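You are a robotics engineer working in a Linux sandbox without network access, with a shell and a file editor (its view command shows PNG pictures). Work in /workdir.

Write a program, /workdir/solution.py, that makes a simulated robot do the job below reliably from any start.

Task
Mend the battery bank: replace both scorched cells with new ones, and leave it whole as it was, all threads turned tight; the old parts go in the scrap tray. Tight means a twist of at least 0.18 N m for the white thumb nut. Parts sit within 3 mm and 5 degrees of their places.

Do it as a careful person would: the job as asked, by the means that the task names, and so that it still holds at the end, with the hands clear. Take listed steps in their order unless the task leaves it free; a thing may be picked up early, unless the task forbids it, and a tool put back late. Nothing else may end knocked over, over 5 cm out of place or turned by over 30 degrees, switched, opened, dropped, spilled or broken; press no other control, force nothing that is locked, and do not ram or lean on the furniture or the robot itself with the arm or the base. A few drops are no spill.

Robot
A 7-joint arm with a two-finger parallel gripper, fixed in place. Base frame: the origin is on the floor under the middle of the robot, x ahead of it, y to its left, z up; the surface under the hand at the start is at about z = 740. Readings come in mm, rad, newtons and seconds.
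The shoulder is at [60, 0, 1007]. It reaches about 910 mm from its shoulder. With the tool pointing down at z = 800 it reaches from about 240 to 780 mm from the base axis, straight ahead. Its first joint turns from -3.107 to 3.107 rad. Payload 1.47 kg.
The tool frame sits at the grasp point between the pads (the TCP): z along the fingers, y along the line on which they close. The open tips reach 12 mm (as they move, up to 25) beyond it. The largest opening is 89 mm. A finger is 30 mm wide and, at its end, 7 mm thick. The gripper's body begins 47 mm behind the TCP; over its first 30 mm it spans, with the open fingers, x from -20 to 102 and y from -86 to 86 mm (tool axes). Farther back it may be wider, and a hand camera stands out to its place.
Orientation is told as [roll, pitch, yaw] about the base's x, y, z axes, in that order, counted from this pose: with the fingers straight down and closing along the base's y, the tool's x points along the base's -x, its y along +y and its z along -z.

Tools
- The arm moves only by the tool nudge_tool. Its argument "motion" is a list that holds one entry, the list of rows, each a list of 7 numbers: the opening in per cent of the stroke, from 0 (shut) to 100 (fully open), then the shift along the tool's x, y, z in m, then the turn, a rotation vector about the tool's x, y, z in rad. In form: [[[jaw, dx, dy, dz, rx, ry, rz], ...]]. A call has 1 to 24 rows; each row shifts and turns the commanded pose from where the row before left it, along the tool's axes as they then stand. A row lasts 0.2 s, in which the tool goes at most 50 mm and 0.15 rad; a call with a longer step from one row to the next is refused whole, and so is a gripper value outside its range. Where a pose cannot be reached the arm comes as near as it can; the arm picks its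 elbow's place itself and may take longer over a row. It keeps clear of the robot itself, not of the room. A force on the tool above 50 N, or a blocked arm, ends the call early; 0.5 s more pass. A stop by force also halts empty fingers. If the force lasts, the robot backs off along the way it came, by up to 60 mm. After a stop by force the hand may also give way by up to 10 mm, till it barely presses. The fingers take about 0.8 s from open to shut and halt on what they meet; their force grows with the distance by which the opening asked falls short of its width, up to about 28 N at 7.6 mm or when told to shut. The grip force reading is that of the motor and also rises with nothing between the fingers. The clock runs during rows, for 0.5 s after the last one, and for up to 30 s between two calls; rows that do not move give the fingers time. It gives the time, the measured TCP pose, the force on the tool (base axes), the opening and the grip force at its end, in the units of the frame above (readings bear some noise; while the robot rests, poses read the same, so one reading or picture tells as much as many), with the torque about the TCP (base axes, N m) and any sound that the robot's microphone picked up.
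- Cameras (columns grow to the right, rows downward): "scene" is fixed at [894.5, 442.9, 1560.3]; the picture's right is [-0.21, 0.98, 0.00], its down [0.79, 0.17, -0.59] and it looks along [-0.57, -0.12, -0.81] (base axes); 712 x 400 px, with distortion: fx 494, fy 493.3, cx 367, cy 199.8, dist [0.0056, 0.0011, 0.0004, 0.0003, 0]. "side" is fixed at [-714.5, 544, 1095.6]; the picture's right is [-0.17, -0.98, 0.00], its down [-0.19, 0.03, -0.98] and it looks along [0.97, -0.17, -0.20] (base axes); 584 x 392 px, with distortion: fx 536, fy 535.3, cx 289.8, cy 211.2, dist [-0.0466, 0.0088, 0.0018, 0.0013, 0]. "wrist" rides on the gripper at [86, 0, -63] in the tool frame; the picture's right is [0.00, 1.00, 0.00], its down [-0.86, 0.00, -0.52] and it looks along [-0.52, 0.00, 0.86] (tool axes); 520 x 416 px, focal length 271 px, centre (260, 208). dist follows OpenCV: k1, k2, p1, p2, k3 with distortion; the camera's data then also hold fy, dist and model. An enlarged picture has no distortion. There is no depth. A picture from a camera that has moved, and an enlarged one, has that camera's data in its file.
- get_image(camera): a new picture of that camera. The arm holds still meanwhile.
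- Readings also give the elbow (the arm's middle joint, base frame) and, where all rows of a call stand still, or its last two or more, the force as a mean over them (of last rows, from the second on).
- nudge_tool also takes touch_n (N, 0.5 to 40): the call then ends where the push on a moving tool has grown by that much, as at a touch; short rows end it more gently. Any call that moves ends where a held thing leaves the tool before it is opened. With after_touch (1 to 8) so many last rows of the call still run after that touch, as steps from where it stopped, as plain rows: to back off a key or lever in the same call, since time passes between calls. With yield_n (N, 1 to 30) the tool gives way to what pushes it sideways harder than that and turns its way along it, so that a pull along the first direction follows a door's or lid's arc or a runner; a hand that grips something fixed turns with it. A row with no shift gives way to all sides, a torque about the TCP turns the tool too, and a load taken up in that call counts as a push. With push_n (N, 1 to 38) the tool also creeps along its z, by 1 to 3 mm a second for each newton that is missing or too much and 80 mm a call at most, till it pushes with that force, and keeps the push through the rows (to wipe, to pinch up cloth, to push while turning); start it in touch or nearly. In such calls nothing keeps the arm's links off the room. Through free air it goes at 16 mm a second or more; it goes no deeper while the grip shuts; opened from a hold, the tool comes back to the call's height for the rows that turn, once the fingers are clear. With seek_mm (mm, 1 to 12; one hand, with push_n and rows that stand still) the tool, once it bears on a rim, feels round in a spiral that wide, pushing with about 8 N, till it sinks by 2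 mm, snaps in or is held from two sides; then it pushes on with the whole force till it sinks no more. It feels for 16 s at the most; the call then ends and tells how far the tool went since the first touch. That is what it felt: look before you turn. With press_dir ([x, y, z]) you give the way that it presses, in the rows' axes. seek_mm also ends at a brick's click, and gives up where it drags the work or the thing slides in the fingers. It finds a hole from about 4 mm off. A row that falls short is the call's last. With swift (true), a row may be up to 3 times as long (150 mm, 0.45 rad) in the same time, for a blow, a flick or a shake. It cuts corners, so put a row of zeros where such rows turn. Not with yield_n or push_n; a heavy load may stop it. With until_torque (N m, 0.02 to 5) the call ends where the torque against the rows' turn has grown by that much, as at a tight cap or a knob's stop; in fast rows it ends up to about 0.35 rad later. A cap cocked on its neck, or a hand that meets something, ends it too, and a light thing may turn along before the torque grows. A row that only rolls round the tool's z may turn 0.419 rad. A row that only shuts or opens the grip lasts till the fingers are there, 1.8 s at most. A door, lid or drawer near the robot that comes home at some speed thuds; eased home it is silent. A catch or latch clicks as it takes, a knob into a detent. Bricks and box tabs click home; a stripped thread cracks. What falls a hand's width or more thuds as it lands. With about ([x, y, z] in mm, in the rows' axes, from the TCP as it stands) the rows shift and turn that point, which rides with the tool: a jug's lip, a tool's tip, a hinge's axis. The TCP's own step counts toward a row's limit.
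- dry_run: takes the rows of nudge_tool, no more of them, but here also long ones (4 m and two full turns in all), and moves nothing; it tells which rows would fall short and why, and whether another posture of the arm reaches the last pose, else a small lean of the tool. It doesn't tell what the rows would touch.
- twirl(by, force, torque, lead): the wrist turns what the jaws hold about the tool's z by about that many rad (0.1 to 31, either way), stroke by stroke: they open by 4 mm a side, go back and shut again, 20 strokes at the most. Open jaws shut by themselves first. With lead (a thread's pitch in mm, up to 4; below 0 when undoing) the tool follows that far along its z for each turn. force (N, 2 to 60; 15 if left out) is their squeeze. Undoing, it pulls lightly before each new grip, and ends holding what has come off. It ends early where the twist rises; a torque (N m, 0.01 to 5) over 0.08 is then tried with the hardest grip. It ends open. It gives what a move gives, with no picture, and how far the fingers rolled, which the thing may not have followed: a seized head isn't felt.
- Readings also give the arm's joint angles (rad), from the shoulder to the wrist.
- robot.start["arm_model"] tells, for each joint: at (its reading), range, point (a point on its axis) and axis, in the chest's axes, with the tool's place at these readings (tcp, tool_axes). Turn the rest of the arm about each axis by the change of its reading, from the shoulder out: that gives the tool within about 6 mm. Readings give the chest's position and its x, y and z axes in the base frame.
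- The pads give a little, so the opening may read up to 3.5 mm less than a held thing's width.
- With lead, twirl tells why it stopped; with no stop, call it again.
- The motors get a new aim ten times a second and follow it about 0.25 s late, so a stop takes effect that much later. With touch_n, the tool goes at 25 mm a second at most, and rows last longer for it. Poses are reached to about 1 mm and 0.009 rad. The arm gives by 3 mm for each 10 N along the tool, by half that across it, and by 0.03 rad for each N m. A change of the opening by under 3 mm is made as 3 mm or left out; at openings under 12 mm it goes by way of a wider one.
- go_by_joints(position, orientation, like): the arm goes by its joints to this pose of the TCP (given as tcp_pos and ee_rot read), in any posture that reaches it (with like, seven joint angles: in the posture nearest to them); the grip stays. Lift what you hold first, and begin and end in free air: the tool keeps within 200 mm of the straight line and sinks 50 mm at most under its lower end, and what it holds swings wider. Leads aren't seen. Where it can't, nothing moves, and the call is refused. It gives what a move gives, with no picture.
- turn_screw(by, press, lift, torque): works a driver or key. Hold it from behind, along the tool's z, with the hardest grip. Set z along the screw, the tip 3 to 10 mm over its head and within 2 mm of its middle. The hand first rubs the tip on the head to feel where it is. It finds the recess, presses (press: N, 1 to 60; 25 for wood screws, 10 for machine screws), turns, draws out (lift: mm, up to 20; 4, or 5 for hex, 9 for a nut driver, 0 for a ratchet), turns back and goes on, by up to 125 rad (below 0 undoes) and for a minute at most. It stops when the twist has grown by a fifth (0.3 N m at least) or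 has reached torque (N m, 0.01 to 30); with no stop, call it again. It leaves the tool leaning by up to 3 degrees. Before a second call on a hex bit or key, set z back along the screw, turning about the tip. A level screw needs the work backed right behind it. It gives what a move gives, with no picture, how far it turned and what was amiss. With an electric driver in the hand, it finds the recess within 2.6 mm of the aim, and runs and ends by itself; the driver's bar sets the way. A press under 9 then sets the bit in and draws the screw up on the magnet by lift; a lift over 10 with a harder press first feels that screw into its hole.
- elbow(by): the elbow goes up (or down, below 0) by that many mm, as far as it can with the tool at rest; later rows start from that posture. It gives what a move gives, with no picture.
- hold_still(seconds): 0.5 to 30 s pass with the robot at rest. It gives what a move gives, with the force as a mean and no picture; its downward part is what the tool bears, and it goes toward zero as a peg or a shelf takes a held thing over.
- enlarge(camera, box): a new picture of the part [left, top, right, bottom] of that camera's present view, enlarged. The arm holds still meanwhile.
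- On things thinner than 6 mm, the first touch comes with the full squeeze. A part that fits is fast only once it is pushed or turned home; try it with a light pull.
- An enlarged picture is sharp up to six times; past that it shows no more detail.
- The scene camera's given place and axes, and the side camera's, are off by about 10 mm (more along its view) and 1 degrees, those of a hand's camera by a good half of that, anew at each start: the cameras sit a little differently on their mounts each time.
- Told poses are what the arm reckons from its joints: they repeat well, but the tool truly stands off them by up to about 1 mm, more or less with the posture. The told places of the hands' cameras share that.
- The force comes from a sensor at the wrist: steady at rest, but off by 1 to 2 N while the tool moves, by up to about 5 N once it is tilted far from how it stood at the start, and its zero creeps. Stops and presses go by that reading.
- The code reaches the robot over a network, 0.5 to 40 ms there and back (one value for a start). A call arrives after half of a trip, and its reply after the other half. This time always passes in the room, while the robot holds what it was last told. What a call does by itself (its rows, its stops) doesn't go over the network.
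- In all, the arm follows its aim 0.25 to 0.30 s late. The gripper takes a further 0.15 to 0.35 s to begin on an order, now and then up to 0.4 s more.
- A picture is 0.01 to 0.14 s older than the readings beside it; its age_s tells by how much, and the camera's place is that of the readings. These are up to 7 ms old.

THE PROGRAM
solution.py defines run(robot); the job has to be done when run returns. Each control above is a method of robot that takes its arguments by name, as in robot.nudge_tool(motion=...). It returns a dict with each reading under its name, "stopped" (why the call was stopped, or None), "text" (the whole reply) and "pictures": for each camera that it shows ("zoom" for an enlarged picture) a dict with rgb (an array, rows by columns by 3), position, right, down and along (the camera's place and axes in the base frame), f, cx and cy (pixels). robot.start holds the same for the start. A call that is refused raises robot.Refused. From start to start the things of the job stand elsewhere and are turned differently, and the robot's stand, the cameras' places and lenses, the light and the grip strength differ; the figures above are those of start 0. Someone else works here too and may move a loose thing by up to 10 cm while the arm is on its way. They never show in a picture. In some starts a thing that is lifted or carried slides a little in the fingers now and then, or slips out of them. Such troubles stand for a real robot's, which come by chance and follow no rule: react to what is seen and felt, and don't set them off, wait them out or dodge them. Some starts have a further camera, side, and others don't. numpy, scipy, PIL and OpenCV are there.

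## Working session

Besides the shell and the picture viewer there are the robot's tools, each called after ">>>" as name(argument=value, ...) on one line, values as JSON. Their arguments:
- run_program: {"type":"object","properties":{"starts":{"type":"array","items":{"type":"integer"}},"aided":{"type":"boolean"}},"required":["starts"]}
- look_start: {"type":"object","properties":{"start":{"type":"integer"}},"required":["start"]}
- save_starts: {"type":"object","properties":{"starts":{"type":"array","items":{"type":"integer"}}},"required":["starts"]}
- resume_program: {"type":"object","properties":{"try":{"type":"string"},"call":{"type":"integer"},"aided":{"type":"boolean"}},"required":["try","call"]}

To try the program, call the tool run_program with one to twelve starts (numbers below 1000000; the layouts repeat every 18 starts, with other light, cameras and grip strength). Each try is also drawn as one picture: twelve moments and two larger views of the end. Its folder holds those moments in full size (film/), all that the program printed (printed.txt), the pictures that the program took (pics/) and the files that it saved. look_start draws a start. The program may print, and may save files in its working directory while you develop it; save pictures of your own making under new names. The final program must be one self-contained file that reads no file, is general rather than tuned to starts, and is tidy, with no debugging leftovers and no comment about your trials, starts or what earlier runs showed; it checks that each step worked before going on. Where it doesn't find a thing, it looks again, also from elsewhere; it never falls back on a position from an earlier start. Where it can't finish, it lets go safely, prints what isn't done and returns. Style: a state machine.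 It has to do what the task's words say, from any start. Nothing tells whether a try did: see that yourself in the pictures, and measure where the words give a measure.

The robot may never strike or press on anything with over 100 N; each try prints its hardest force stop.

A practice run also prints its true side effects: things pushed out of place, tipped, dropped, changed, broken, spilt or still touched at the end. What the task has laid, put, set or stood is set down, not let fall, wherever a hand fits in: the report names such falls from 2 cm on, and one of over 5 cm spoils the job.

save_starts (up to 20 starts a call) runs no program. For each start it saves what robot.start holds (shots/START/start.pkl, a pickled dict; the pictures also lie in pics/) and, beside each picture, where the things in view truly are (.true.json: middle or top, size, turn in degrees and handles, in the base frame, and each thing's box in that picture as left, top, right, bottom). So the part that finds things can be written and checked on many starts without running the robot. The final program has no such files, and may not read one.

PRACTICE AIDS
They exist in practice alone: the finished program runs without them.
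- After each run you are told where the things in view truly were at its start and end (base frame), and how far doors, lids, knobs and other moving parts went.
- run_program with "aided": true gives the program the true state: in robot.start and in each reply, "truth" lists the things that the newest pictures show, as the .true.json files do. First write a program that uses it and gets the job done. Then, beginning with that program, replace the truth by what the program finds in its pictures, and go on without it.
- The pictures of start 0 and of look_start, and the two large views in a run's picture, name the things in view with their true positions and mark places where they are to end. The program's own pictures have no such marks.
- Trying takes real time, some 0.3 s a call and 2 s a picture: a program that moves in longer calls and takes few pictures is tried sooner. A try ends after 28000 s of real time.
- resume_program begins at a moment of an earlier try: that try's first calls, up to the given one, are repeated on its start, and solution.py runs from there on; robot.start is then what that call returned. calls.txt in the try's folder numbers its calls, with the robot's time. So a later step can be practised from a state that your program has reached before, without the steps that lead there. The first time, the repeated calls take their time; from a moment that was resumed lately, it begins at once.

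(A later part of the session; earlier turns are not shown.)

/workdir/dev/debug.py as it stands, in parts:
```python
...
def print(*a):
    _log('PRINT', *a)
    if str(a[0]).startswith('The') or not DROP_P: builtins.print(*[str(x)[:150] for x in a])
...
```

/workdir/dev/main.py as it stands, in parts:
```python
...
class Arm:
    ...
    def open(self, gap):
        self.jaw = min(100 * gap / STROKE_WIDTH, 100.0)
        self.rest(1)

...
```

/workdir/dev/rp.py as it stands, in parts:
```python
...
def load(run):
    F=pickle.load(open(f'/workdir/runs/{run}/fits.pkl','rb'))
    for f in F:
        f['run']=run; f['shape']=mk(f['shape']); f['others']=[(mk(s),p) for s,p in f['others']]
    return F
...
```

```bash
cd /workdir/runs; awk '/^  #358 /{f=1} /^  #412 /{f=0} f' 026_start55/log.txt | grep -v "FIT\|BELIEF\|TRUE" | cut -c1-90; python3 - <<'E'
import pickle,numpy as np
s=pickle.load(open('026_start55/start.pkl','rb')); np.set_printoptions(precision=3,suppress=True)
for k,v in s['arm_model'].items(): print(k,np.array(v).round(3).tolist())
print(s['joint angles'],s['elbow'],s.keys())
E
```

```text
  #358 t477 n4  p[169.5,-30.9,311.6] q7 -0.69 F[-0.1,0.1,-0.1] Mz-0.01 gap88.8  
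  #359 t477 n1  p[169.3,-31.3,311.3] q7 -0.69 F[-0.4,-0.1,-0.3] Mz-0.02 gap88.8  
  #360 t480 n6  p[30.2,78.7,311.9] q7 -0.25 F[-0.4,0.2,0.0] Mz-0.04 gap88.8  
  #361 t480 n1  p[29.4,78.4,311.2] q7 -0.25 F[-0.2,0.0,-0.4] Mz-0.03 gap88.8  
  #363 t482 n6  p[30.6,-131.6,310.7] q7 -0.30 F[-0.5,0.0,-0.3] Mz-0.02 gap88.8  
  #364 t483 n1  p[30.6,-131.3,311.9] q7 -0.29 F[-0.5,0.0,-0.3] Mz-0.03 gap88.8  
fit_cell #366 t483
make_handy #366 t483 new cell
pick #366 t483 new cell
  #367 t485 n1  p[30.7,-131.4,311.8] q7 -0.29 F[-0.5,0.0,-0.4] Mz-0.03 gap32.0  
  #368 t487 n7  p[159.1,-128.8,109.6] q7 -1.49 F[-0.6,0.2,-0.4] Mz-0.06 gap32.0  
  #369 t488 n2  p[158.8,-128.3,73.3] q7 -1.55 F[-0.4,0.0,-0.6] Mz-0.04 gap32.0  
  #371 t488 n1  p[159.8,-129.5,72.5] q7 -1.55 F[-0.3,0.0,-0.5] Mz-0.03 gap32.0  
  #372 t489 n1  p[158.8,-128.5,73.8] q7 -1.54 F[-0.6,0.1,-0.3] Mz-0.06 gap32.0  
  #373 t490 n1  p[160.1,-128.6,72.7] q7 -1.54 F[-0.7,0.1,-0.5] Mz-0.06 gap32.0  
  #374 t494 n15 touch_n=4.0 p[153.6,-86.8,30.0] q7 -1.56 F[-0.4,0.2,-0.6] Mz-0.04 gap32.0 
  #375 t495 n1  p[153.7,-86.8,30.0] q7 -1.56 F[-0.4,0.2,-0.4] Mz-0.05 gap18.5  
  #376 t497 n7 touch_n=6.0 p[153.8,-86.8,54.8] q7 -1.52 F[-0.5,0.2,-1.2] Mz-0.06 gap18.5  
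park #377 t497
set_down #377 t497
  #378 t499 n2  p[153.5,-86.9,80.5] q7 -1.48 F[-0.6,0.3,-1.0] Mz-0.07 gap18.5  
  #379 t504 n14  p[188.9,-74.9,81.2] q7 -0.82 F[-0.1,-0.3,-0.5] Mz0.01 gap18.5  
  #380 t505 n1  p[189.2,-74.4,67.1] q7 -0.80 F[0.0,-0.1,-0.7] Mz0.00 gap18.5  
  #381 t507 n9 touch_n=3.0 p[189.1,-74.8,38.9] q7 -0.75 F[-0.2,-0.3,0.1] Mz-0.01 gap18.5 T
  #382 t508 n1  p[189.1,-74.8,38.9] q7 -0.75 F[0.1,0.0,-0.4] Mz-0.02 gap32.0  
  #383 t510 n8  p[106.7,-75.0,120.4] q7 -0.76 F[0.0,0.0,-0.3] Mz-0.01 gap32.0  
pick #383 t510 new cell
  #384 t511 n1  p[106.9,-74.9,120.0] q7 -0.76 F[-0.2,-0.1,-0.4] Mz0.01 gap32.0  
  #385 t514 n6  p[210.2,-75.3,119.3] q7 -1.47 F[-0.3,-0.4,-0.1] Mz-0.01 gap32.0  
  #386 t515 n1  p[211.0,-74.3,120.3] q7 -1.47 F[0.0,-0.4,-0.2] Mz-0.01 gap32.0  
  #388 t516 n1  p[210.9,-74.3,120.2] q7 -1.47 F[0.0,-0.3,-0.1] Mz-0.01 gap32.0  
  #389 t520 n18 touch_n=4.0 p[210.3,-74.3,49.7] q7 -1.43 F[-0.2,-0.5,-0.1] Mz-0.01 gap32.0
  #390 t522 n1  p[210.3,-74.3,49.8] q7 -1.43 F[-0.5,-0.6,0.1] Mz-0.01 gap18.5  
  #391 t524 n7 touch_n=6.0 p[211.6,-74.6,75.2] q7 -1.45 F[-0.2,-0.6,-0.6] Mz-0.01 gap18.5 
insert #391 t524
  #392 t525 n2  p[211.0,-74.3,99.9] q7 -1.46 F[0.0,-0.5,-0.6] Mz-0.01 gap18.5  
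INJECT drop new cell from [211.0,-74.0,50.0] row 2 of 8
  #393 t526 n5  p[103.6,-73.4,99.5] q7 -1.24 F[-0.1,-0.6,-0.3] Mz-0.01 gap22.0  
  #394 t528 n1  p[103.4,-73.4,99.5] q7 -1.24 F[-0.3,-0.5,-0.2] Mz-0.01 gap0.0  
PRINT fit_cell: a move was stopped: the held thing left the tool
recover #394 t528
  #395 t529 n1  p[103.4,-73.4,99.5] q7 -1.24 F[-0.2,-0.5,-0.1] Mz-0.01 gap14.0  
  #396 t532 n12 touch_n=8.0 p[103.7,-72.7,145.4] q7 -1.27 F[-0.2,-0.5,-0.2] Mz-0.02 gap14.
survey #396 t532
  #397 t535 n13  p[-109.9,-29.8,311.2] q7 0.60 F[-0.7,-0.5,-0.1] Mz-0.02 gap14.0  
  #398 t536 n1  p[-110.1,-30.7,312.5] q7 0.60 F[-0.5,-0.1,-0.6] Mz-0.03 gap14.0  
  #399 t538 n1  p[-110.1,-30.7,312.5] q7 0.60 F[-0.5,0.0,-0.8] Mz-0.03 gap88.8  
  #410 t541 n9  p[169.6,-30.4,312.3] q7 0.05 F[-0.4,0.1,-0.4] Mz-0.04 gap88.8  
  #411 t542 n1  p[170.5,-31.4,312.2] q7 0.06 F[-0.2,0.0,-0.2] Mz-0.02 gap88.8  
  #414 t544 n4  p[76.0,-113.7,311.4] q7 0.26 F[-0.3,-0.2,-0.4] Mz-0.01 gap88.8  
  #415 t545 n1  p[76.1,-113.2,311.4] q7 0.26 F[-0.4,-0.1,-0.5] Mz-0.02 gap88.8  
  #417 t547 n6  p[276.0,-113.4,310.8] q7 -0.17 F[-0.5,0.0,-0.4] Mz-0.02 gap88.8  
  #418 t548 n1  p[275.8,-113.7,311.7] q7 -0.16 F[-0.4,0.1,-0.3] Mz-0.03 gap88.8  
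  #420 t550 n4  p[170.1,-31.3,310.9] q7 0.07 F[-0.4,0.0,-0.2] Mz-0.02 gap88.8  
  #421 t550 n1  p[169.9,-31.3,312.0] q7 0.07 F[-0.4,0.1,-0.3] Mz-0.02 gap88.8  
  #422 t553 n6  p[29.3,79.1,311.2] q7 0.34 F[-0.6,0.2,-0.4] Mz-0.04 gap88.8  
  #423 t554 n1  p[29.8,79.1,311.2] q7 0.34 F[-0.3,0.1,-0.4] Mz-0.02 gap88.8  
  #425 t556 n7  p[29.3,-131.4,312.6] q7 0.41 F[-0.6,0.0,-0.9] Mz-0.03 gap88.8  
  #426 t557 n1  p[29.5,-131.1,311.8] q7 0.41 F[-0.5,0.0,-0.4] Mz-0.03 gap88.8  
fit_cell #428 t557
make_handy #428 t557 new cell
pick #428 t557 new cell
  #429 t559 n1  p[29.5,-131.1,311.8] q7 0.41 F[-0.5,0.0,-0.5] Mz-0.03 gap32.5  
  #430 t563 n15  p[226.3,-69.8,109.8] q7 -1.81 F[0.2,-0.7,-0.2] Mz-0.05 gap32.5  
  #431 t564 n2  p[226.6,-70.5,73.5] q7 -1.84 F[0.0,-0.3,-0.1] Mz-0.03 gap32.5  
  #433 t565 n1  p[226.6,-70.6,74.8] q7 -1.83 F[0.4,-0.6,-0.2] Mz-0.04 gap32.5  
  #434 t566 n1  p[225.4,-71.2,73.4] q7 -1.83 F[-0.2,-0.6,-0.1] Mz-0.07 gap32.5  
  #435 t569 n16 touch_n=4.0 p[183.1,-72.5,30.8] q7 -1.77 F[0.0,-0.6,-0.2] Mz-0.05 gap32.5 
  #436 t571 n1  p[183.1,-72.6,30.6] q7 -1.77 F[-0.2,-0.6,-0.2] Mz-0.06 gap18.5  
  #437 t573 n7 touch_n=6.0 p[182.6,-72.8,56.0] q7 -1.74 F[-0.1,-0.5,-0.4] Mz-0.06 gap18.5 
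park #438 t573
set_down #438 t573
  #439 t574 n2  p[182.9,-72.4,80.4] q7 -1.72 F[-0.1,-0.5,-0.5] Mz-0.05 gap18.5  
  #440 t579 n24  p[183.5,-126.8,80.1] q7 0.95 F[-0.3,-0.4,-0.8] Mz-0.05 gap18.5  
  #441 t581 n4  p[184.0,-135.6,81.0] q7 1.32 F[-0.4,-0.2,-0.9] Mz-0.04 gap18.5  
  #442 t581 n1  p[184.1,-135.6,67.6] q7 1.31 F[-0.3,-0.3,-0.7] Mz-0.04 gap18.5  
  #443 t584 n9 touch_n=3.0 p[183.8,-135.4,38.6] q7 1.29 F[-0.2,-0.6,0.3] Mz-0.02 gap18.5 T
  #444 t585 n1  p[183.8,-135.4,38.6] q7 1.29 F[-0.2,-0.1,-0.3] Mz-0.02 gap32.0  
  #445 t587 n8  p[254.1,-175.8,120.6] q7 1.27 F[-0.4,-0.2,-0.3] Mz-0.04 gap32.0  
pick #445 t587 new cell
  #446 t588 n1  p[254.3,-175.7,120.3] q7 1.27 F[-0.3,-0.3,-0.4] Mz-0.04 gap32.0  
  #447 t593 n24  p[179.9,-133.7,119.8] q7 -0.84 F[0.0,-0.3,0.0] Mz-0.01 gap32.0  
  #448 t595 n5  p[164.7,-125.0,119.7] q7 -1.33 F[-0.2,-0.6,-0.1] Mz0.01 gap32.0  
  #449 t596 n1  p[164.7,-125.0,119.6] q7 -1.33 F[0.0,-0.7,-0.1] Mz0.00 gap32.0  
  #451 t596 n1  p[164.7,-123.3,119.6] q7 -1.33 F[-0.2,-0.7,0.1] Mz0.01 gap32.0  
  #452 t601 n18 touch_n=4.0 p[164.9,-123.3,49.2] q7 -1.28 F[0.0,-0.6,0.0] Mz0.00 gap32.0  
  #453 t602 n1  p[164.8,-123.3,49.2] q7 -1.28 F[-0.3,-0.5,-0.1] Mz0.00 gap18.0  
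  #454 t604 n7 touch_n=6.0 p[164.6,-123.8,74.6] q7 -1.30 F[0.0,-0.7,-0.5] Mz-0.01 gap18.0 
insert #454 t604
  #455 t605 n2  p[165.0,-123.5,98.9] q7 -1.32 F[0.0,-0.5,-0.3] Mz0.01 gap18.0  
  #456 t607 n7  p[39.4,-72.1,98.8] q7 -1.06 F[-0.1,-0.1,-0.5] Mz-0.02 gap18.0  
  #457 t608 n3  p[38.2,-72.2,147.3] q7 -1.10 F[-0.1,-0.4,-0.5] Mz-0.01 gap18.0  
  #458 t610 n4  p[39.0,-0.1,146.2] q7 -1.15 F[0.1,-0.4,-0.2] Mz-0.01 gap18.0  
  #459 t610 n1  p[38.9,-0.3,125.4] q7 -1.13 F[0.4,-0.4,-0.2] Mz0.00 gap18.0  
INJECT drop new cell from [39.0,1.0,76.0] row 1 of 2
  #462 t612 n2  p[38.9,-1.2,107.4] q7 -1.11 F[0.0,-0.5,0.0] Mz0.01 gap22.0  
  #463 t613 n1  p[38.9,-1.2,107.5] q7 -1.11 F[0.2,-0.5,0.3] Mz0.00 gap18.0  
PRINT fit_cell: a move was stopped: the held thing left the tool
recover #463 t613
  #464 t615 n7 touch_n=8.0 p[39.4,-0.6,133.2] q7 -1.13 F[-0.1,-0.5,-0.5] Mz-0.01 gap18.0  
park #464 t615
set_down #464 t615
  #465 t618 n1  p[39.5,-1.0,146.5] q7 -1.14 F[0.0,-0.7,-0.5] Mz0.00 gap18.0  
  #466 t619 n4  p[38.8,-71.4,147.1] q7 -1.08 F[0.0,-0.7,-0.5] Mz0.00 gap18.0  
  #467 t620 n3  p[39.0,-72.0,98.1] q7 -1.05 F[0.1,-0.7,-0.4] Mz0.00 gap18.0  
  #468 t624 n12  p[165.2,-114.6,99.0] q7 0.15 F[0.0,-0.5,-0.5] Mz-0.01 gap18.0  
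  #469 t624 n1  p[164.8,-113.9,81.0] q7 0.17 F[-1.6,-2.0,8.8] Mz0.00 gap18.0  
  #470 t625 n1  p[165.0,-113.3,81.0] q7 0.18 F[-1.3,-2.2,15.3] Mz0.00 gap18.0  
  #471 t626 n1  p[165.4,-113.2,80.9] q7 0.17 F[-0.6,-2.1,20.3] Mz0.00 gap18.0  
  #472 t627 n9 touch_n=3.0 p[165.1,-112.9,80.4] q7 0.17 F[0.2,-0.7,-0.4] Mz0.00 gap18.0 TO
  #473 t628 n1  p[165.1,-112.9,80.4] q7 0.17 F[0.0,-0.5,-0.1] Mz0.00 gap32.0  
  #474 t629 n3  p[165.5,-113.7,126.4] q7 0.13 F[0.0,-0.8,-0.1] Mz-0.01 gap32.0  
  #475 t632 n12 touch_n=8.0 p[164.9,-113.8,170.9] q7 0.09 F[0.0,-0.6,-0.1] Mz0.00 gap32.0 
survey #475 t632
  #476 t635 n10  p[-110.0,-31.5,312.1] q7 0.68 F[0.1,-0.6,-0.6] Mz0.05 gap32.0  
  #477 t636 n1  p[-109.5,-30.9,312.3] q7 0.67 F[-0.2,-0.1,-0.3] Mz0.00 gap32.0  
  #478 t637 n1  p[-109.9,-30.9,312.5] q7 0.67 F[-0.3,-0.1,-0.4] Mz0.00 gap88.8  
  #490 t640 n8  p[169.5,-30.7,311.4] q7 0.11 F[0.0,0.0,-0.3] Mz0.01 gap88.8  
  #491 t641 n1  p[169.3,-30.8,312.2] q7 0.11 F[-0.4,-0.3,-0.2] Mz0.01 gap88.8  
fit_cell #492 t641
make_handy #492 t641 new cell
pick #492 t641 new cell
  #493 t643 n1  p[169.7,-31.2,311.3] q7 0.11 F[-0.3,-0.2,-0.2] Mz0.00 gap32.0  
  #494 t646 n13  p[163.5,-114.9,119.9] q7 -1.33 F[0.2,-0.8,0.2] Mz0.00 gap32.0  
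  #495 t647 n1  p[163.9,-114.8,120.0] q7 -1.32 F[0.3,-0.6,0.3] Mz0.00 gap32.0  
  #497 t648 n1  p[164.9,-115.6,120.3] q7 -1.33 F[0.1,-0.5,0.1] Mz0.00 gap32.0  
  #498 t652 n18 touch_n=4.0 p[165.2,-115.5,50.0] q7 -1.28 F[0.3,-0.6,-0.1] Mz0.01 gap32.0 
  #499 t653 n1  p[165.0,-115.4,49.8] q7 -1.28 F[0.3,-0.5,0.0] Mz0.01 gap18.0  
  #500 t655 n7 touch_n=6.0 p[164.9,-115.3,74.9] q7 -1.29 F[0.1,-0.6,-0.6] Mz0.00 gap18.0  
insert #500 t655
  #501 t656 n2  p[164.8,-115.6,100.1] q7 -1.31 F[-0.1,-0.5,-0.6] Mz-0.01 gap18.0  
  #502 t658 n7  p[40.1,-72.0,100.0] q7 -1.06 F[0.3,-0.7,-0.6] Mz0.01 gap18.0  
  #503 t659 n3  p[39.8,-71.8,147.8] q7 -1.09 F[0.1,-0.6,-0.6] Mz0.00 gap18.0  
  #504 t661 n4  p[39.3,0.2,147.8] q7 -1.14 F[0.0,-0.6,-0.6] Mz0.01 gap18.0  
  #505 t661 n1  p[38.4,-0.5,126.3] q7 -1.12 F[-0.2,-0.6,-0.5] Mz0.00 gap18.0  
  #508 t662 n2  p[38.4,-0.3,107.7] q7 -1.12 F[0.2,-0.6,-0.5] Mz0.00 gap18.0  
  #509 t663 n1  p[39.2,0.3,107.7] q7 -1.12 F[0.0,-0.5,-0.6] Mz0.01 gap18.0  
  #510 t666 n9 touch_n=3.0 p[39.2,-0.3,75.7] q7 -1.10 F[-0.1,-0.6,0.3] Mz0.00 gap18.0 TOUC
  #512 t667 n1  p[39.3,-0.2,75.7] q7 -1.10 F[0.0,-0.6,-0.1] Mz0.01 gap32.0  
  #513 t669 n5  p[39.6,-0.3,145.8] q7 -1.14 F[0.0,-0.4,0.0] Mz-0.01 gap32.0  
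fit_cell #515 t669
make_handy #515 t669 new cell
pick #515 t669 new cell
  #516 t670 n1  p[39.5,-0.2,146.2] q7 -1.14 F[0.1,-0.4,0.0] Mz0.00 gap32.0  
  #517 t671 n4  p[-22.9,65.0,126.9] q7 -1.04 F[0.0,-0.6,-0.1] Mz0.02 gap32.0  out of reach
  #518 t672 n1  p[-22.5,65.2,127.3] q7 -1.04 F[-0.1,-0.4,-0.2] Mz0.00 gap32.0  out of reac
  #519 t673 n1  p[-22.4,65.1,127.3] q7 -1.04 F[0.2,-0.5,0.1] Mz0.00 gap32.0  out of reach,
PRINT fit_cell: the arm did not get to where it was sent
recover #519 t673
  #520 t674 n12 touch_n=8.0 p[-20.7,64.4,138.6] q7 -1.04 F[0.1,-0.6,-0.2] Mz-0.01 gap32.0 
survey #520 t674
  #521 t675 n1  p[-20.7,64.5,138.6] q7 -1.04 F[0.0,-0.3,-0.2] Mz-0.01 gap32.0  
  #522 t676 n1  p[-20.6,64.0,145.2] q7 -1.03 F[0.0,-0.5,-0.1] Mz-0.02 gap32.0  out of reac
  #523 t677 n1  p[-20.0,64.6,148.7] q7 -1.04 F[0.1,-0.6,-0.2] Mz0.01 gap32.0  out of reach
PRINT recover: the arm did not get to where it was sent
recover #523 t677
  #524 t678 n12 touch_n=8.0 p[-17.2,64.2,160.6] q7 -1.07 F[0.1,-0.6,0.0] Mz0.00 gap32.0  o
survey #524 t678
  #525 t679 n1  p[-17.4,64.2,160.3] q7 -1.07 F[0.0,-0.5,-0.2] Mz0.00 gap32.0  
  #526 t680 n1  p[-16.9,63.7,168.0] q7 -1.06 F[0.1,-0.4,-0.1] Mz0.00 gap32.0  out of reach
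  #527 t680 n1  p[-17.2,64.0,172.0] q7 -1.07 F[0.2,-0.5,-0.3] Mz0.00 gap32.0  out of reach
PRINT recover: the arm did not get to where it was sent
recover #527 t680
survey #527 t680
  #528 t684 n13  p[-109.3,-31.7,310.6] q7 0.89 F[0.1,-0.1,-0.7] Mz0.01 gap32.0  
  #529 t684 n1  p[-109.5,-31.7,311.8] q7 0.88 F[-0.4,-0.2,-0.4] Mz-0.01 gap32.0  
  #530 t686 n1  p[-109.5,-31.4,311.8] q7 0.88 F[-0.2,-0.1,-0.4] Mz0.00 gap88.8  
  #541 t689 n8  p[169.9,-31.1,312.1] q7 0.28 F[-0.2,0.3,-0.5] Mz-0.02 gap88.8  
  #542 t690 n1  p[169.5,-31.1,312.4] q7 0.28 F[-0.4,0.2,-0.5] Mz-0.02 gap88.8  
  #544 t692 n6  p[30.7,78.7,311.2] q7 0.52 F[-0.2,0.0,-0.5] Mz-0.01 gap88.8  
  #545 t694 n1  p[29.7,79.6,311.1] q7 0.52 F[-0.3,0.1,-0.6] Mz-0.02 gap88.8  
  #547 t696 n7  p[29.5,-130.9,311.6] q7 0.59 F[-0.1,-0.1,-0.6] Mz0.00 gap88.8  
  #548 t697 n1  p[29.7,-130.9,312.1] q7 0.60 F[-0.3,0.1,-0.5] Mz-0.02 gap88.8  
fit_cell #550 t697
make_handy #550 t697 new cell
pick #550 t697 new cell
  #551 t698 n1  p[30.3,-130.4,311.9] q7 0.60 F[-0.2,0.0,-0.5] Mz-0.01 gap32.0  
  #552 t702 n13  p[-43.3,84.1,118.6] q7 -1.81 F[0.1,-0.2,-0.2] Mz0.00 gap32.0  
  #553 t703 n1  p[-42.9,85.1,120.4] q7 -1.82 F[0.1,-0.5,-0.1] Mz0.00 gap32.0  
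  #555 t704 n1  p[-43.5,84.4,120.4] q7 -1.81 F[0.1,-0.5,0.0] Mz0.00 gap32.0  
  #556 t708 n18 touch_n=4.0 p[-43.8,84.5,50.6] q7 -1.85 F[0.1,-0.4,-0.1] Mz0.00 gap32.0  
  #557 t710 n1  p[-43.8,84.5,50.6] q7 -1.85 F[0.1,-0.5,0.1] Mz0.00 gap18.5  
  #558 t712 n7 touch_n=6.0 p[-43.1,84.6,75.7] q7 -1.83 F[0.2,-0.6,-0.7] Mz-0.01 gap18.5  
insert #558 t712
  #559 t713 n2  p[-43.4,83.9,119.0] q7 -1.81 F[0.2,-0.4,-0.8] Mz-0.01 gap18.5  
  #560 t714 n4  p[-39.7,0.0,125.5] q7 -1.83 F[0.2,-0.5,-0.6] Mz-0.02 gap18.5  
  #561 t715 n1  p[-39.7,0.3,125.6] q7 -1.83 F[0.3,-0.4,-0.7] Mz-0.01 gap18.5  
  #564 t716 n2  p[-39.0,-0.5,108.5] q7 -1.84 F[0.0,-0.6,-0.7] Mz0.00 gap18.5  
  #565 t719 n9 touch_n=3.0 p[-38.6,-0.1,76.7] q7 -1.87 F[0.2,-0.3,0.3] Mz-0.01 gap18.5 TOU
  #567 t720 n1  p[-38.7,-0.2,76.6] q7 -1.87 F[0.2,-0.4,-0.1] Mz0.00 gap32.0  
  #568 t722 n5  p[-38.4,-0.3,145.2] q7 -1.82 F[0.1,-0.6,0.0] Mz-0.01 gap32.0  
fit_cell #570 t722
close_lid #570 t722
make_handy #570 t722 lid
pick #570 t722 lid
  #571 t723 n1  p[-38.7,-0.6,145.2] q7 -1.82 F[0.0,-0.4,-0.1] Mz0.00 gap28.0  
  #572 t724 n4  p[-21.4,-122.9,109.7] q7 -1.71 F[0.0,-0.4,-0.1] Mz0.00 gap28.0  
  #573 t725 n1  p[-19.6,-123.1,81.8] q7 -1.79 F[0.0,-0.3,-0.1] Mz0.00 gap28.0  
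  #575 t726 n1  p[13.6,-124.1,82.3] q7 -1.89 F[0.2,-0.5,-0.1] Mz0.00 gap28.0  
  #576 t729 n12 touch_n=4.0 p[14.1,-124.2,34.4] q7 -2.00 F[0.0,-0.5,-0.3] Mz-0.01 gap28.0 
  #577 t730 n1  p[14.1,-124.2,35.5] q7 -2.00 F[0.1,-0.3,-0.1] Mz0.00 gap14.0  
  #578 t732 n7 touch_n=6.0 p[13.2,-124.2,60.0] q7 -1.93 F[0.0,-0.7,-1.2] Mz0.00 gap14.0  
insert #578 t732
  #579 t733 n2  p[13.7,-124.7,85.3] q7 -1.87 F[0.2,-0.2,-1.3] Mz0.01 gap14.0  
  #580 t734 n3  p[0.4,-72.0,85.6] q7 -1.92 F[0.1,-0.5,-1.0] Mz-0.01 gap14.0  
  #581 t736 n5  p[0.0,-80.1,175.3] q7 -1.77 F[0.1,-0.3,-1.1] Mz0.00 gap14.0  
  #582 t737 n1  p[0.1,-80.1,175.0] q7 -1.77 F[-0.1,-0.5,-1.2] Mz0.00 gap14.0  
  #585 t740 n9  p[0.2,-0.6,156.7] q7 -1.90 F[0.0,-0.4,-1.2] Mz-0.01 gap14.0  
  #586 t740 n1  p[0.5,0.0,157.5] q7 -1.90 F[0.1,-0.5,-1.0] Mz-0.01 gap14.0  
  #587 t741 n1  p[0.5,-0.1,157.5] q7 -1.90 F[0.1,-0.4,-1.2] Mz-0.01 gap14.0  
  #588 t744 n9 touch_n=3.0 p[0.5,-0.3,126.8] q7 -1.92 F[-0.2,-0.2,-0.1] Mz0.01 gap14.0 TOU
  #590 t745 n1  p[0.5,-0.2,126.9] q7 -1.92 F[0.0,-0.4,-0.1] Mz0.00 gap28.5  
  #591 t746 n4  p[-34.5,-0.7,173.8] q7 -1.81 F[-0.3,-0.5,-0.2] Mz0.00 gap28.5  
close_lid #593 t746
fit_nut #593 t746
make_handy #593 t746 thumb nut
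pick #593 t746 thumb nut
  #594 t748 n1  p[-33.5,-1.1,173.6] q7 -1.81 F[0.1,-0.4,-0.1] Mz0.00 gap39.2  
  #595 t749 n5  p[-124.9,-88.4,109.5] q7 -1.56 F[-0.1,-0.6,0.0] Mz0.01 gap39.2  
  #596 t750 n2  p[-125.2,-88.1,72.9] q7 -1.62 F[0.0,-0.4,-0.1] Mz-0.01 gap39.2  
  #598 t751 n1  p[-124.1,-88.9,73.2] q7 -1.62 F[0.0,-0.5,-0.2] Mz-0.01 gap39.2  
  #599 t754 n12 touch_n=4.0 p[-124.7,-88.7,27.8] q7 -1.71 F[0.1,-0.4,-0.1] Mz0.00 gap39.2 
  #600 t756 n1  p[-124.7,-88.9,27.7] q7 -1.71 F[0.0,-0.4,0.0] Mz0.01 gap26.0  
  #601 t758 n7 touch_n=6.0 p[-124.2,-89.1,53.0] q7 -1.66 F[0.0,-0.3,-0.3] Mz-0.01 gap26.0 
insert #601 t758
  #602 t759 n4  p[-124.8,-89.0,119.6] q7 -1.54 F[0.1,-0.3,-0.3] Mz0.00 gap26.0  
  #603 t760 n5  p[-98.8,-0.3,167.2] q7 -1.68 F[0.2,-0.7,-0.3] Mz0.00 gap26.0  
  #604 t761 n1  p[-98.0,0.5,167.3] q7 -1.69 F[0.0,-0.5,-0.3] Mz0.00 gap26.0  
  #607 t762 n2  p[-97.5,-0.3,150.2] q7 -1.70 F[0.2,-0.4,-0.1] Mz-0.01 gap26.0  
  #608 t764 n7 touch_n=3.0 p[-97.2,-0.7,135.3] q7 -1.71 F[-1.2,-3.3,-1.3] Mz0.00 gap26.0 T
  #610 t768 n3 push_n=8.0 seek_mm=3 p[-97.1,-1.1,132.7] q7 -1.71 F[0.4,-0.4,0.3] Mz0.00 ga
  #612 t769 n1  p[-97.2,-1.2,132.7] q7 -1.71 F[0.3,-0.5,0.1] Mz0.00 gap40.0  
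  #613 t770 n4  p[-97.4,-1.4,177.7] q7 -1.67 F[0.0,-0.5,-0.4] Mz0.01 gap40.0  
fit_nut #615 t770
  #616 t771 n1  p[-97.5,-0.8,177.5] q7 -1.67 F[0.1,-0.3,-0.1] Mz0.01 gap40.0  
  #617 t772 n1  p[-98.5,0.0,177.6] q7 -1.67 F[0.2,-0.3,-0.1] Mz0.00 gap40.0  
  #620 t774 n3  p[-97.8,-0.2,177.8] q7 -2.04 F[0.0,-0.3,-0.3] Mz-0.01 gap40.0  
  #621 t777 n13 touch_n=4.0 p[-98.0,0.2,127.0] q7 -2.08 F[0.2,-0.4,0.1] Mz0.00 gap40.0  
  #622 t778 n1  p[-97.9,-0.6,126.9] q7 -2.08 F[-1.2,-2.6,0.5] Mz-0.01 gap25.5  
run_down #622 t778 thumb nut
  #623 t781 n10 until_torque=0.12 p[-98.9,-0.6,126.5] q7 1.41 F[-2.6,-2.2,0.1] Mz0.03 gap2
  #624 t782 n1  p[-98.1,0.0,126.3] q7 1.41 F[0.1,-0.5,-0.1] Mz0.00 gap39.2  
  #625 t785 n10  p[-98.6,0.2,126.3] q7 -2.08 F[-0.2,-0.4,-0.1] Mz-0.01 gap39.2  
  #626 t786 n1  p[-98.3,0.0,126.1] q7 -2.08 F[0.1,-0.3,-0.1] Mz-0.01 gap39.2  
  #627 t787 n1  p[-98.3,0.0,127.4] q7 -2.08 F[0.1,-0.6,-0.3] Mz-0.01 gap39.2  
  #628 t788 n1  p[-98.1,-0.7,127.5] q7 -2.08 F[-1.5,-2.7,0.7] Mz0.00 gap25.5  
  #629 t790 n10 until_torque=0.12 p[-98.5,-0.7,126.9] q7 1.40 F[-0.3,-1.1,1.7] Mz0.02 gap2
  #630 t792 n1  p[-98.4,-0.7,125.8] q7 1.40 F[0.0,-0.6,0.2] Mz0.00 gap39.5  
  #631 t794 n10  p[-98.5,-0.6,126.4] q7 -2.09 F[0.0,-0.8,-0.3] Mz-0.02 gap39.5  
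  #632 t795 n1  p[-97.8,-0.7,126.4] q7 -2.09 F[-0.2,-0.7,0.1] Mz0.00 gap25.5  
  #633 t798 n10 until_torque=0.12 p[-98.3,-0.7,125.9] q7 1.40 F[-0.8,-1.3,2.1] Mz0.03 gap2
  #634 t799 n1  p[-98.5,-0.8,124.7] q7 1.40 F[-0.2,-0.5,0.0] Mz0.00 gap39.5  
  #635 t802 n10  p[-98.2,0.1,125.6] q7 -2.09 F[-0.2,-0.4,-0.4] Mz0.00 gap39.5  
  #636 t803 n1  p[-98.1,-0.4,125.8] q7 -2.09 F[0.0,-0.6,-0.1] Mz0.00 gap39.5  
  #637 t803 n1  p[-98.7,-1.1,126.5] q7 -2.08 F[-0.1,-0.4,-0.4] Mz-0.01 gap39.5  
  #638 t804 n1  p[-98.8,-0.8,126.6] q7 -2.08 F[0.4,0.4,-0.2] Mz-0.03 gap25.2  
  #639 t807 n10 until_torque=0.12 p[-97.8,-1.2,126.5] q7 1.40 F[-0.7,-3.1,0.4] Mz-0.01 gap
  #640 t808 n1  p[-98.7,-0.8,125.4] q7 1.40 F[0.0,-0.5,0.0] Mz0.00 gap39.2  
  #641 t811 n10  p[-98.1,-1.1,125.5] q7 -2.08 F[-0.1,-0.6,-0.3] Mz0.00 gap39.2  
  #642 t812 n1  p[-98.2,-1.2,126.5] q7 -2.08 F[0.0,-0.7,-0.3] Mz0.00 gap39.2  
  #643 t813 n1  p[-98.3,-1.1,126.6] q7 -2.08 F[-0.1,-0.5,-0.2] Mz0.00 gap25.5  
  #644 t816 n10 until_torque=0.12 p[-98.5,-1.2,126.1] q7 1.40 F[0.1,-0.7,0.0] Mz0.01 gap25
  #645 t817 n1  p[-98.5,-1.2,126.1] q7 1.40 F[0.0,-0.6,0.0] Mz-0.01 gap39.2  
  #646 t819 n10  p[-99.2,-1.7,125.4] q7 -2.09 F[-0.3,-0.5,-0.4] Mz-0.01 gap39.2  
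  #647 t820 n1  p[-98.8,-1.4,126.7] q7 -2.08 F[-0.1,-0.5,0.0] Mz-0.01 gap39.2  
  #648 t821 n1  p[-98.8,-1.2,126.8] q7 -2.08 F[0.4,0.1,-0.1] Mz-0.01 gap26.0  
  #649 t824 n10 until_torque=0.12 p[-97.9,-1.3,126.3] q7 1.40 F[-1.1,-0.9,1.8] Mz-0.03 gap
  #650 t825 n1  p[-98.0,-1.5,124.9] q7 1.40 F[-0.2,-0.5,-0.1] Mz0.00 gap39.5  
  #651 t828 n10  p[-99.0,-1.0,125.0] q7 -2.08 F[0.0,-0.6,-0.1] Mz0.00 gap39.5  
  #652 t829 n1  p[-98.9,-1.2,126.3] q7 -2.08 F[0.0,-0.4,-0.1] Mz-0.01 gap39.5  
  #653 t830 n1  p[-98.9,-1.2,126.5] q7 -2.08 F[0.1,-0.6,0.0] Mz-0.01 gap25.5  
  #654 t835 n23 until_torque=0.12 p[-98.2,-1.2,125.9] q7 1.41 F[-0.5,-1.1,-0.1] Mz-0.02 ga
  #655 t836 n1  p[-98.2,-1.2,125.9] q7 1.41 F[0.2,-0.8,-0.3] Mz0.00 gap39.2  
  #656 t839 n10  p[-98.5,-1.2,125.8] q7 -2.08 F[0.0,-0.8,-0.1] Mz-0.01 gap39.2  
  #657 t840 n1  p[-98.0,-1.5,126.8] q7 -2.08 F[0.0,-0.7,-0.1] Mz-0.01 gap39.5  
  #658 t841 n1  p[-98.2,-1.3,126.9] q7 -2.08 F[0.5,0.1,-0.1] Mz0.00 gap25.2  
  #659 t846 n23 until_torque=0.12 p[-98.5,-1.2,126.4] q7 1.41 F[-0.3,-0.8,-0.2] Mz-0.01 ga
  #660 t848 n1  p[-98.5,-1.2,126.4] q7 1.41 F[-0.1,-0.7,-0.3] Mz0.00 gap39.2  
  #661 t850 n10  p[-98.5,-1.5,126.8] q7 -2.08 F[-0.1,-0.4,-0.2] Mz-0.01 gap39.2  
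  #662 t852 n1  p[-98.4,-1.4,126.9] q7 -2.07 F[0.0,-0.3,0.2] Mz0.01 gap25.5  
  #663 t857 n23 until_torque=0.12 p[-98.4,-1.5,126.4] q7 1.41 F[0.0,-0.8,0.1] Mz-0.02 gap2
  #664 t858 n1  p[-98.5,-1.5,126.5] q7 1.41 F[-0.1,-0.5,-0.1] Mz-0.01 gap39.5  
  #665 t860 n10  p[-98.6,-1.0,127.1] q7 -2.08 F[0.0,-0.8,-0.2] Mz-0.01 gap39.5  
  #666 t862 n1  p[-98.0,-1.4,127.4] q7 -2.08 F[0.4,0.4,-0.1] Mz0.00 gap26.0  
  #667 t867 n23 until_torque=0.12 p[-99.0,-1.5,126.9] q7 1.22 F[-0.5,-0.7,-0.3] Mz-0.08 ga
tighten #667 t867 thumb nut
  #668 t868 n1  p[-98.9,-1.4,127.0] q7 1.21 F[-0.1,-0.6,-0.3] Mz-0.01 gap39.5  
  #669 t871 n8  p[-98.3,-1.2,126.5] q7 -1.44 F[-0.1,-0.9,-0.5] Mz0.00 gap39.5  
  #670 t871 n1  p[-98.5,-1.3,126.4] q7 -1.43 F[0.2,-0.9,-0.1] Mz0.00 gap39.5  
  #671 t872 n1  p[-98.1,-1.2,126.5] q7 -1.42 F[-0.3,-0.4,-0.2] Mz-0.01 gap39.5  
  #672 t874 n1  p[-98.3,-1.7,126.5] q7 -1.42 F[-1.5,-1.3,0.7] Mz0.01 gap25.2  
  #673 t876 n24 until_torque=0.22 p[-98.3,-1.7,126.5] q7 -1.22 F[0.3,-0.2,-0.2] Mz-0.14 ga
  #674 t877 n1  p[-98.3,-1.6,126.6] q7 -1.22 F[-0.1,-0.8,-0.4] Mz0.00 gap39.2  
  #675 t878 n1  p[-97.9,-1.6,127.0] q7 -0.85 F[-0.1,-0.7,-0.1] Mz0.00 gap39.2  
  #676 t879 n1  p[-98.1,-1.8,126.9] q7 -0.85 F[-1.7,-1.5,0.6] Mz-0.06 gap25.5  
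  #677 t882 n16 until_torque=0.3 p[-98.4,-1.5,126.9] q7 -0.64 F[0.4,0.3,-0.2] Mz-0.08 gap2
  #678 t884 n1  p[-98.4,-1.5,126.9] q7 -0.65 F[0.1,-0.6,-0.1] Mz-0.01 gap39.2  
  #679 t885 n4  p[-98.0,-1.7,176.6] q7 -0.60 F[0.1,-0.6,0.0] Mz-0.01 gap39.2  
fit_nut #680 t885
make_handy #680 t885 thumb nut
pick #680 t885 thumb nut
  #681 t886 n1  p[-98.3,-1.7,176.3] q7 -0.60 F[-0.1,-0.7,-0.1] Mz-0.01 gap39.2  
  #682 t889 n10  p[93.1,-80.1,110.1] q7 0.10 F[0.1,-0.9,0.1] Mz-0.02 gap39.2  
  #683 t890 n2  p[93.2,-80.3,73.4] q7 0.06 F[-0.2,-0.8,-0.1] Mz0.00 gap39.2  
  #685 t890 n1  p[92.9,-81.9,73.5] q7 0.05 F[0.2,-0.6,-0.3] Mz0.00 gap39.2  
  #686 t893 n12 touch_n=4.0 p[92.7,-82.3,27.4] q7 -0.01 F[0.2,-0.5,0.0] Mz0.00 gap39.2  
  #687 t894 n1  p[92.7,-81.9,27.4] q7 -0.02 F[0.0,-0.9,-0.1] Mz0.00 gap26.0  
  #688 t896 n7 touch_n=6.0 p[92.8,-81.9,53.3] q7 0.02 F[-0.1,-0.6,-0.1] Mz-0.01 gap26.0  
insert #688 t896
  #689 t898 n2  p[93.1,-81.7,82.8] q7 0.06 F[0.1,-0.7,-0.1] Mz-0.01 gap26.0  
  #690 t902 n18  p[105.3,-72.0,82.9] q7 -2.10 F[-0.2,-0.7,-0.2] Mz0.01 gap25.2  
  #691 t903 n3  p[105.3,-71.8,136.6] q7 -2.04 F[-0.1,-0.5,-0.2] Mz-0.01 gap25.2  
  #692 t904 n4  p[105.6,0.4,167.5] q7 -2.05 F[0.4,-0.4,0.0] Mz-0.02 gap25.2  
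  #693 t905 n1  p[105.3,0.2,167.3] q7 -2.04 F[0.1,-0.5,-0.1] Mz-0.02 gap25.2  
  #696 t906 n2  p[105.4,-0.4,149.1] q7 -2.05 F[-0.1,-0.4,-0.1] Mz-0.02 gap25.2  
  #697 t908 n7 touch_n=3.0 p[105.2,-0.7,131.9] q7 -2.05 F[0.4,-0.7,0.0] Mz-0.02 gap25.2 TO
  #699 t910 n1  p[105.1,-0.8,132.0] q7 -2.05 F[-0.1,-0.7,-0.3] Mz-0.01 gap39.2  
  #700 t911 n4  p[105.0,-0.6,177.9] q7 -2.02 F[0.0,-0.5,-0.3] Mz-0.01 gap39.2  
fit_nut #702 t911
  #703 t912 n1  p[105.7,-0.6,177.4] q7 -2.02 F[0.1,-0.5,-0.1] Mz-0.01 gap39.2  
  #704 t913 n1  p[98.4,-0.6,178.4] q7 -2.02 F[0.1,-0.7,0.0] Mz0.00 gap39.2  
  #705 t914 n1  p[97.6,0.5,178.2] q7 -2.02 F[0.0,-0.5,0.0] Mz0.00 gap39.2  
  #708 t914 n1  p[97.8,-0.6,178.2] q7 -2.06 F[0.1,-0.4,-0.2] Mz-0.01 gap39.2  
  #709 t918 n13 touch_n=4.0 p[97.5,-0.4,126.4] q7 -2.08 F[0.1,-0.7,0.0] Mz0.00 gap39.2  
  #710 t919 n1  p[97.6,-0.5,127.7] q7 -2.08 F[-0.9,-1.5,0.2] Mz0.00 gap25.2  
run_down #710 t919 thumb nut
  #711 t922 n10 until_torque=0.12 p[98.3,-0.8,127.2] q7 1.41 F[-0.9,-3.5,1.8] Mz0.01 gap25
  #712 t923 n1  p[97.6,0.0,126.1] q7 1.40 F[0.0,-0.6,0.1] Mz-0.01 gap39.2  
  #713 t925 n10  p[98.0,-0.0,125.6] q7 -2.09 F[0.0,-0.6,-0.1] Mz-0.01 gap39.2  
  #714 t926 n1  p[97.8,0.2,126.2] q7 -2.09 F[0.0,-0.4,0.1] Mz-0.01 gap39.2  
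  #715 t927 n1  p[97.8,-0.7,127.5] q7 -2.09 F[0.1,-0.4,0.1] Mz-0.01 gap39.2  
  #716 t928 n1  p[97.9,-0.7,127.5] q7 -2.09 F[0.4,-0.4,-0.2] Mz-0.01 gap25.5  
  #717 t931 n10 until_torque=0.12 p[98.2,-1.0,127.0] q7 1.41 F[0.0,-1.2,2.1] Mz0.01 gap25.
  #718 t932 n1  p[98.2,-1.1,125.8] q7 1.40 F[0.1,-0.4,0.0] Mz-0.01 gap39.5  
  #719 t935 n10  p[98.1,-1.0,126.2] q7 -2.09 F[-0.1,-0.5,0.1] Mz-0.01 gap39.5  
  #720 t936 n1  p[97.9,-0.8,126.3] q7 -2.09 F[0.2,-0.4,0.1] Mz0.00 gap25.5  
  #721 t939 n10 until_torque=0.12 p[98.1,-1.0,125.7] q7 1.41 F[-0.9,-0.8,2.1] Mz0.01 gap25
  #722 t940 n1  p[98.1,-1.0,124.7] q7 1.41 F[-0.1,-0.4,-0.1] Mz0.00 gap39.5  
  #723 t943 n10  p[97.1,-0.5,125.3] q7 -2.09 F[0.2,-0.7,0.3] Mz-0.01 gap39.5  
  #724 t943 n1  p[98.2,-1.5,126.2] q7 -2.08 F[0.0,-0.5,0.0] Mz0.00 gap39.5  
  #725 t944 n1  p[98.0,-1.5,126.1] q7 -2.08 F[0.1,-0.5,-0.1] Mz0.00 gap39.5  
  #726 t945 n1  p[97.6,-0.7,126.2] q7 -2.08 F[0.2,-0.6,0.0] Mz0.01 gap39.5  
  #727 t946 n1  p[97.8,-0.7,127.3] q7 -2.09 F[-0.4,-0.3,2.2] Mz-0.01 gap25.5  
  #728 t949 n10 until_torque=0.12 p[98.1,-0.9,126.8] q7 1.41 F[-0.4,-1.1,2.4] Mz0.01 gap25
  #729 t950 n1  p[98.2,-1.0,125.7] q7 1.41 F[0.3,-0.6,0.2] Mz0.00 gap39.2  
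  #730 t953 n10  p[98.4,-1.3,125.8] q7 -2.10 F[0.0,-0.7,0.1] Mz0.00 gap39.2  
  #731 t954 n1  p[98.2,-1.1,126.1] q7 -2.10 F[0.2,-0.5,0.0] Mz-0.01 gap39.2  
  #732 t955 n1  p[98.0,-0.8,127.1] q7 -2.10 F[0.7,0.1,0.2] Mz-0.01 gap25.2  
  #733 t958 n10 until_torque=0.12 p[97.6,-0.7,126.6] q7 1.41 F[0.0,-0.7,2.3] Mz-0.03 gap25
  #734 t959 n1  p[97.8,-0.8,125.6] q7 1.40 F[-0.2,-0.6,0.0] Mz-0.01 gap39.2  
  #735 t962 n10  p[97.5,-1.1,125.4] q7 -2.10 F[-0.3,-0.5,0.1] Mz-0.01 gap39.2  
  #736 t962 n1  p[97.8,-0.6,127.1] q7 -2.09 F[0.0,-0.7,-0.3] Mz-0.01 gap39.2  
  #737 t964 n1  p[97.9,-0.7,127.2] q7 -2.09 F[-0.3,-1.1,0.2] Mz-0.01 gap25.5  
  #738 t967 n10 until_torque=0.12 p[98.2,-0.8,126.7] q7 1.41 F[-0.2,-1.5,2.4] Mz-0.03 gap2
  #739 t968 n1  p[98.0,-1.0,125.3] q7 1.40 F[0.0,-0.8,-0.1] Mz-0.01 gap39.5  
  #740 t971 n10  p[97.7,-1.0,125.7] q7 -2.09 F[0.0,-0.5,0.0] Mz0.00 gap39.5  
  #741 t971 n1  p[97.7,-0.8,125.8] q7 -2.09 F[-0.2,-0.6,0.2] Mz0.00 gap39.5  
  #742 t972 n1  p[97.9,-0.7,126.9] q7 -2.09 F[-0.1,-0.7,0.1] Mz0.00 gap39.5  
  #743 t973 n1  p[98.0,-0.8,127.0] q7 -2.09 F[-0.5,-1.0,0.4] Mz0.00 gap26.0  
  #744 t978 n23 until_torque=0.12 p[98.0,-0.8,126.5] q7 1.41 F[-0.3,-1.1,0.0] Mz-0.02 gap2
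  #745 t980 n1  p[98.0,-0.8,126.5] q7 1.41 F[-0.2,-0.6,0.2] Mz0.00 gap39.5  
  #746 t982 n10  p[97.6,-0.7,126.7] q7 -2.09 F[0.1,-0.6,0.0] Mz-0.01 gap39.5  
  #747 t984 n1  p[98.2,-0.8,126.9] q7 -2.09 F[0.4,-0.2,0.0] Mz0.00 gap25.5  
  #748 t989 n23 until_torque=0.12 p[98.0,-0.8,126.3] q7 1.41 F[1.0,-1.0,0.0] Mz-0.01 gap25
  #749 t990 n1  p[98.0,-0.8,126.4] q7 1.41 F[-0.2,-0.7,0.1] Mz0.00 gap39.2  
  #750 t992 n10  p[97.4,-0.6,126.9] q7 -2.09 F[0.0,-0.1,-0.1] Mz-0.02 gap39.2  
  #751 t994 n1  p[98.2,-0.8,127.5] q7 -2.09 F[0.6,-0.3,0.8] Mz0.01 gap25.2  
  #752 t999 n23 until_torque=0.12 p[97.7,-0.8,127.0] q7 1.41 F[0.3,-0.8,0.1] Mz-0.02 gap25
  #753 t1000 n1  p[97.7,-0.6,127.1] q7 1.41 F[0.0,-0.7,0.1] Mz-0.01 gap39.2  
  #754 t1003 n10  p[98.1,-1.2,126.5] q7 -2.09 F[0.3,-0.9,0.2] Mz0.00 gap39.2  
  #755 t1004 n1  p[98.0,-1.0,126.7] q7 -2.09 F[-0.3,-0.3,-0.2] Mz0.02 gap26.0  
  #756 t1010 n23 until_torque=0.12 p[98.0,-1.0,126.1] q7 1.28 F[-0.5,-1.3,0.1] Mz-0.11 gap
tighten #756 t1010 thumb nut
  #757 t1011 n1  p[98.0,-0.9,126.2] q7 1.28 F[-0.1,-0.6,0.0] Mz0.00 gap39.5  
  #758 t1013 n8  p[97.1,-0.6,126.0] q7 -1.44 F[-0.1,-0.7,0.0] Mz-0.02 gap39.5  
  #759 t1014 n1  p[97.8,-0.8,127.2] q7 -1.44 F[0.0,-0.8,0.2] Mz-0.01 gap39.5  
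  #760 t1015 n1  p[97.9,-0.8,127.3] q7 -1.44 F[1.4,-0.6,0.0] Mz-0.03 gap25.2  
  #761 t1016 n24 until_torque=0.22 p[98.0,-0.8,127.3] q7 -1.29 F[0.5,-0.2,0.0] Mz-0.17 gap
  #762 t1018 n1  p[98.0,-0.8,127.3] q7 -1.29 F[-0.2,-0.7,0.0] Mz-0.02 gap39.2  
  #763 t1018 n2  p[98.4,-0.8,127.4] q7 -0.87 F[-0.1,-0.7,0.2] Mz0.00 gap39.2  
  #764 t1020 n1  p[98.0,-0.8,127.3] q7 -0.87 F[0.0,-0.5,0.3] Mz-0.02 gap25.5  
  #765 t1023 n16 until_torque=0.3 p[98.0,-0.8,127.3] q7 -0.67 F[-0.3,0.3,0.0] Mz-0.15 gap2
  #766 t1024 n1  p[98.0,-0.8,127.3] q7 -0.68 F[0.0,-0.7,-0.1] Mz0.00 gap39.2  
  #767 t1026 n4  p[98.0,-1.0,176.8] q7 -0.64 F[0.0,-0.3,-0.1] Mz0.00 gap39.2  
fit_nut #768 t1026
finish #768 t1026
survey #768 t1026
  #769 t1028 n8  p[-110.2,-32.2,312.1] q7 0.37 F[-0.4,0.1,-0.3] Mz-0.03 gap39.2  
  #770 t1029 n1  p[-109.7,-32.1,311.8] q7 0.36 F[-0.3,-0.2,-0.3] Mz-0.01 gap39.2  
  #771 t1030 n1  p[-110.6,-31.4,311.7] q7 0.36 F[-0.3,-0.1,-0.2] Mz-0.01 gap88.8  
  #778 t1033 n8  p[170.4,-30.4,311.8] q7 -0.42 F[-0.3,0.2,-0.3] Mz-0.03 gap88.8  
  #779 t1034 n1  p[170.3,-30.5,311.6] q7 -0.42 F[-0.3,0.1,-0.2] Mz-0.02 gap88.8  
  #781 t1036 n6  p[28.5,78.9,311.1] q7 0.10 F[-0.6,0.0,-0.3] Mz-0.02 gap88.8  
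  #782 t1037 n1  p[29.4,79.2,310.9] q7 0.10 F[-0.4,-0.2,-0.3] Mz0.00 gap88.8  
  #784 t1039 n7  p[30.4,-131.1,310.8] q7 -0.84 F[-0.3,-0.2,-0.4] Mz0.01 gap88.8  
  #785 t1040 n1  p[30.5,-131.2,311.8] q7 -0.83 F[-0.4,0.0,-0.3] Mz-0.02 gap88.8  
PRINT The battery bank is mended.
real 725.6831300258636 sim 1039.5
at [1.418, -0.741, -0.716, 2.043, -0.463, 1.689, -2.354]
range [[-3.054, 3.054], [-2.025, 2.059], [-3.054, 3.054], [-0.052, 3.159], [-3.054, 3.054], [-1.658, 3.107], [-3.054, 3.054]]
point [[60.0, 0.0, 0.0], [60.0, 0.0, 0.0], [29.8, -195.5, 216.2], [68.3, -171.8, 242.9], [326.9, 39.0, 352.3], [326.9, 39.0, 352.3], [380.6, 92.9, 255.4]]
axis [[0.0, 0.0, 1.0], [-0.988, 0.153, 0.0], [-0.103, -0.667, 0.738], [-0.672, 0.594, 0.443], [0.7, 0.704, 0.118], [-0.709, 0.705, -0.001], [0.001, -0.0, -1.0]]Traceback (most recent call last):
  File "<stdin>", line 3, in <module>
numpy._core._exceptions._UFuncOutputCastingError: Cannot cast ufunc 'multiply' output from dtype('float64') to dtype('bool') with casting rule 'same_kind'
```

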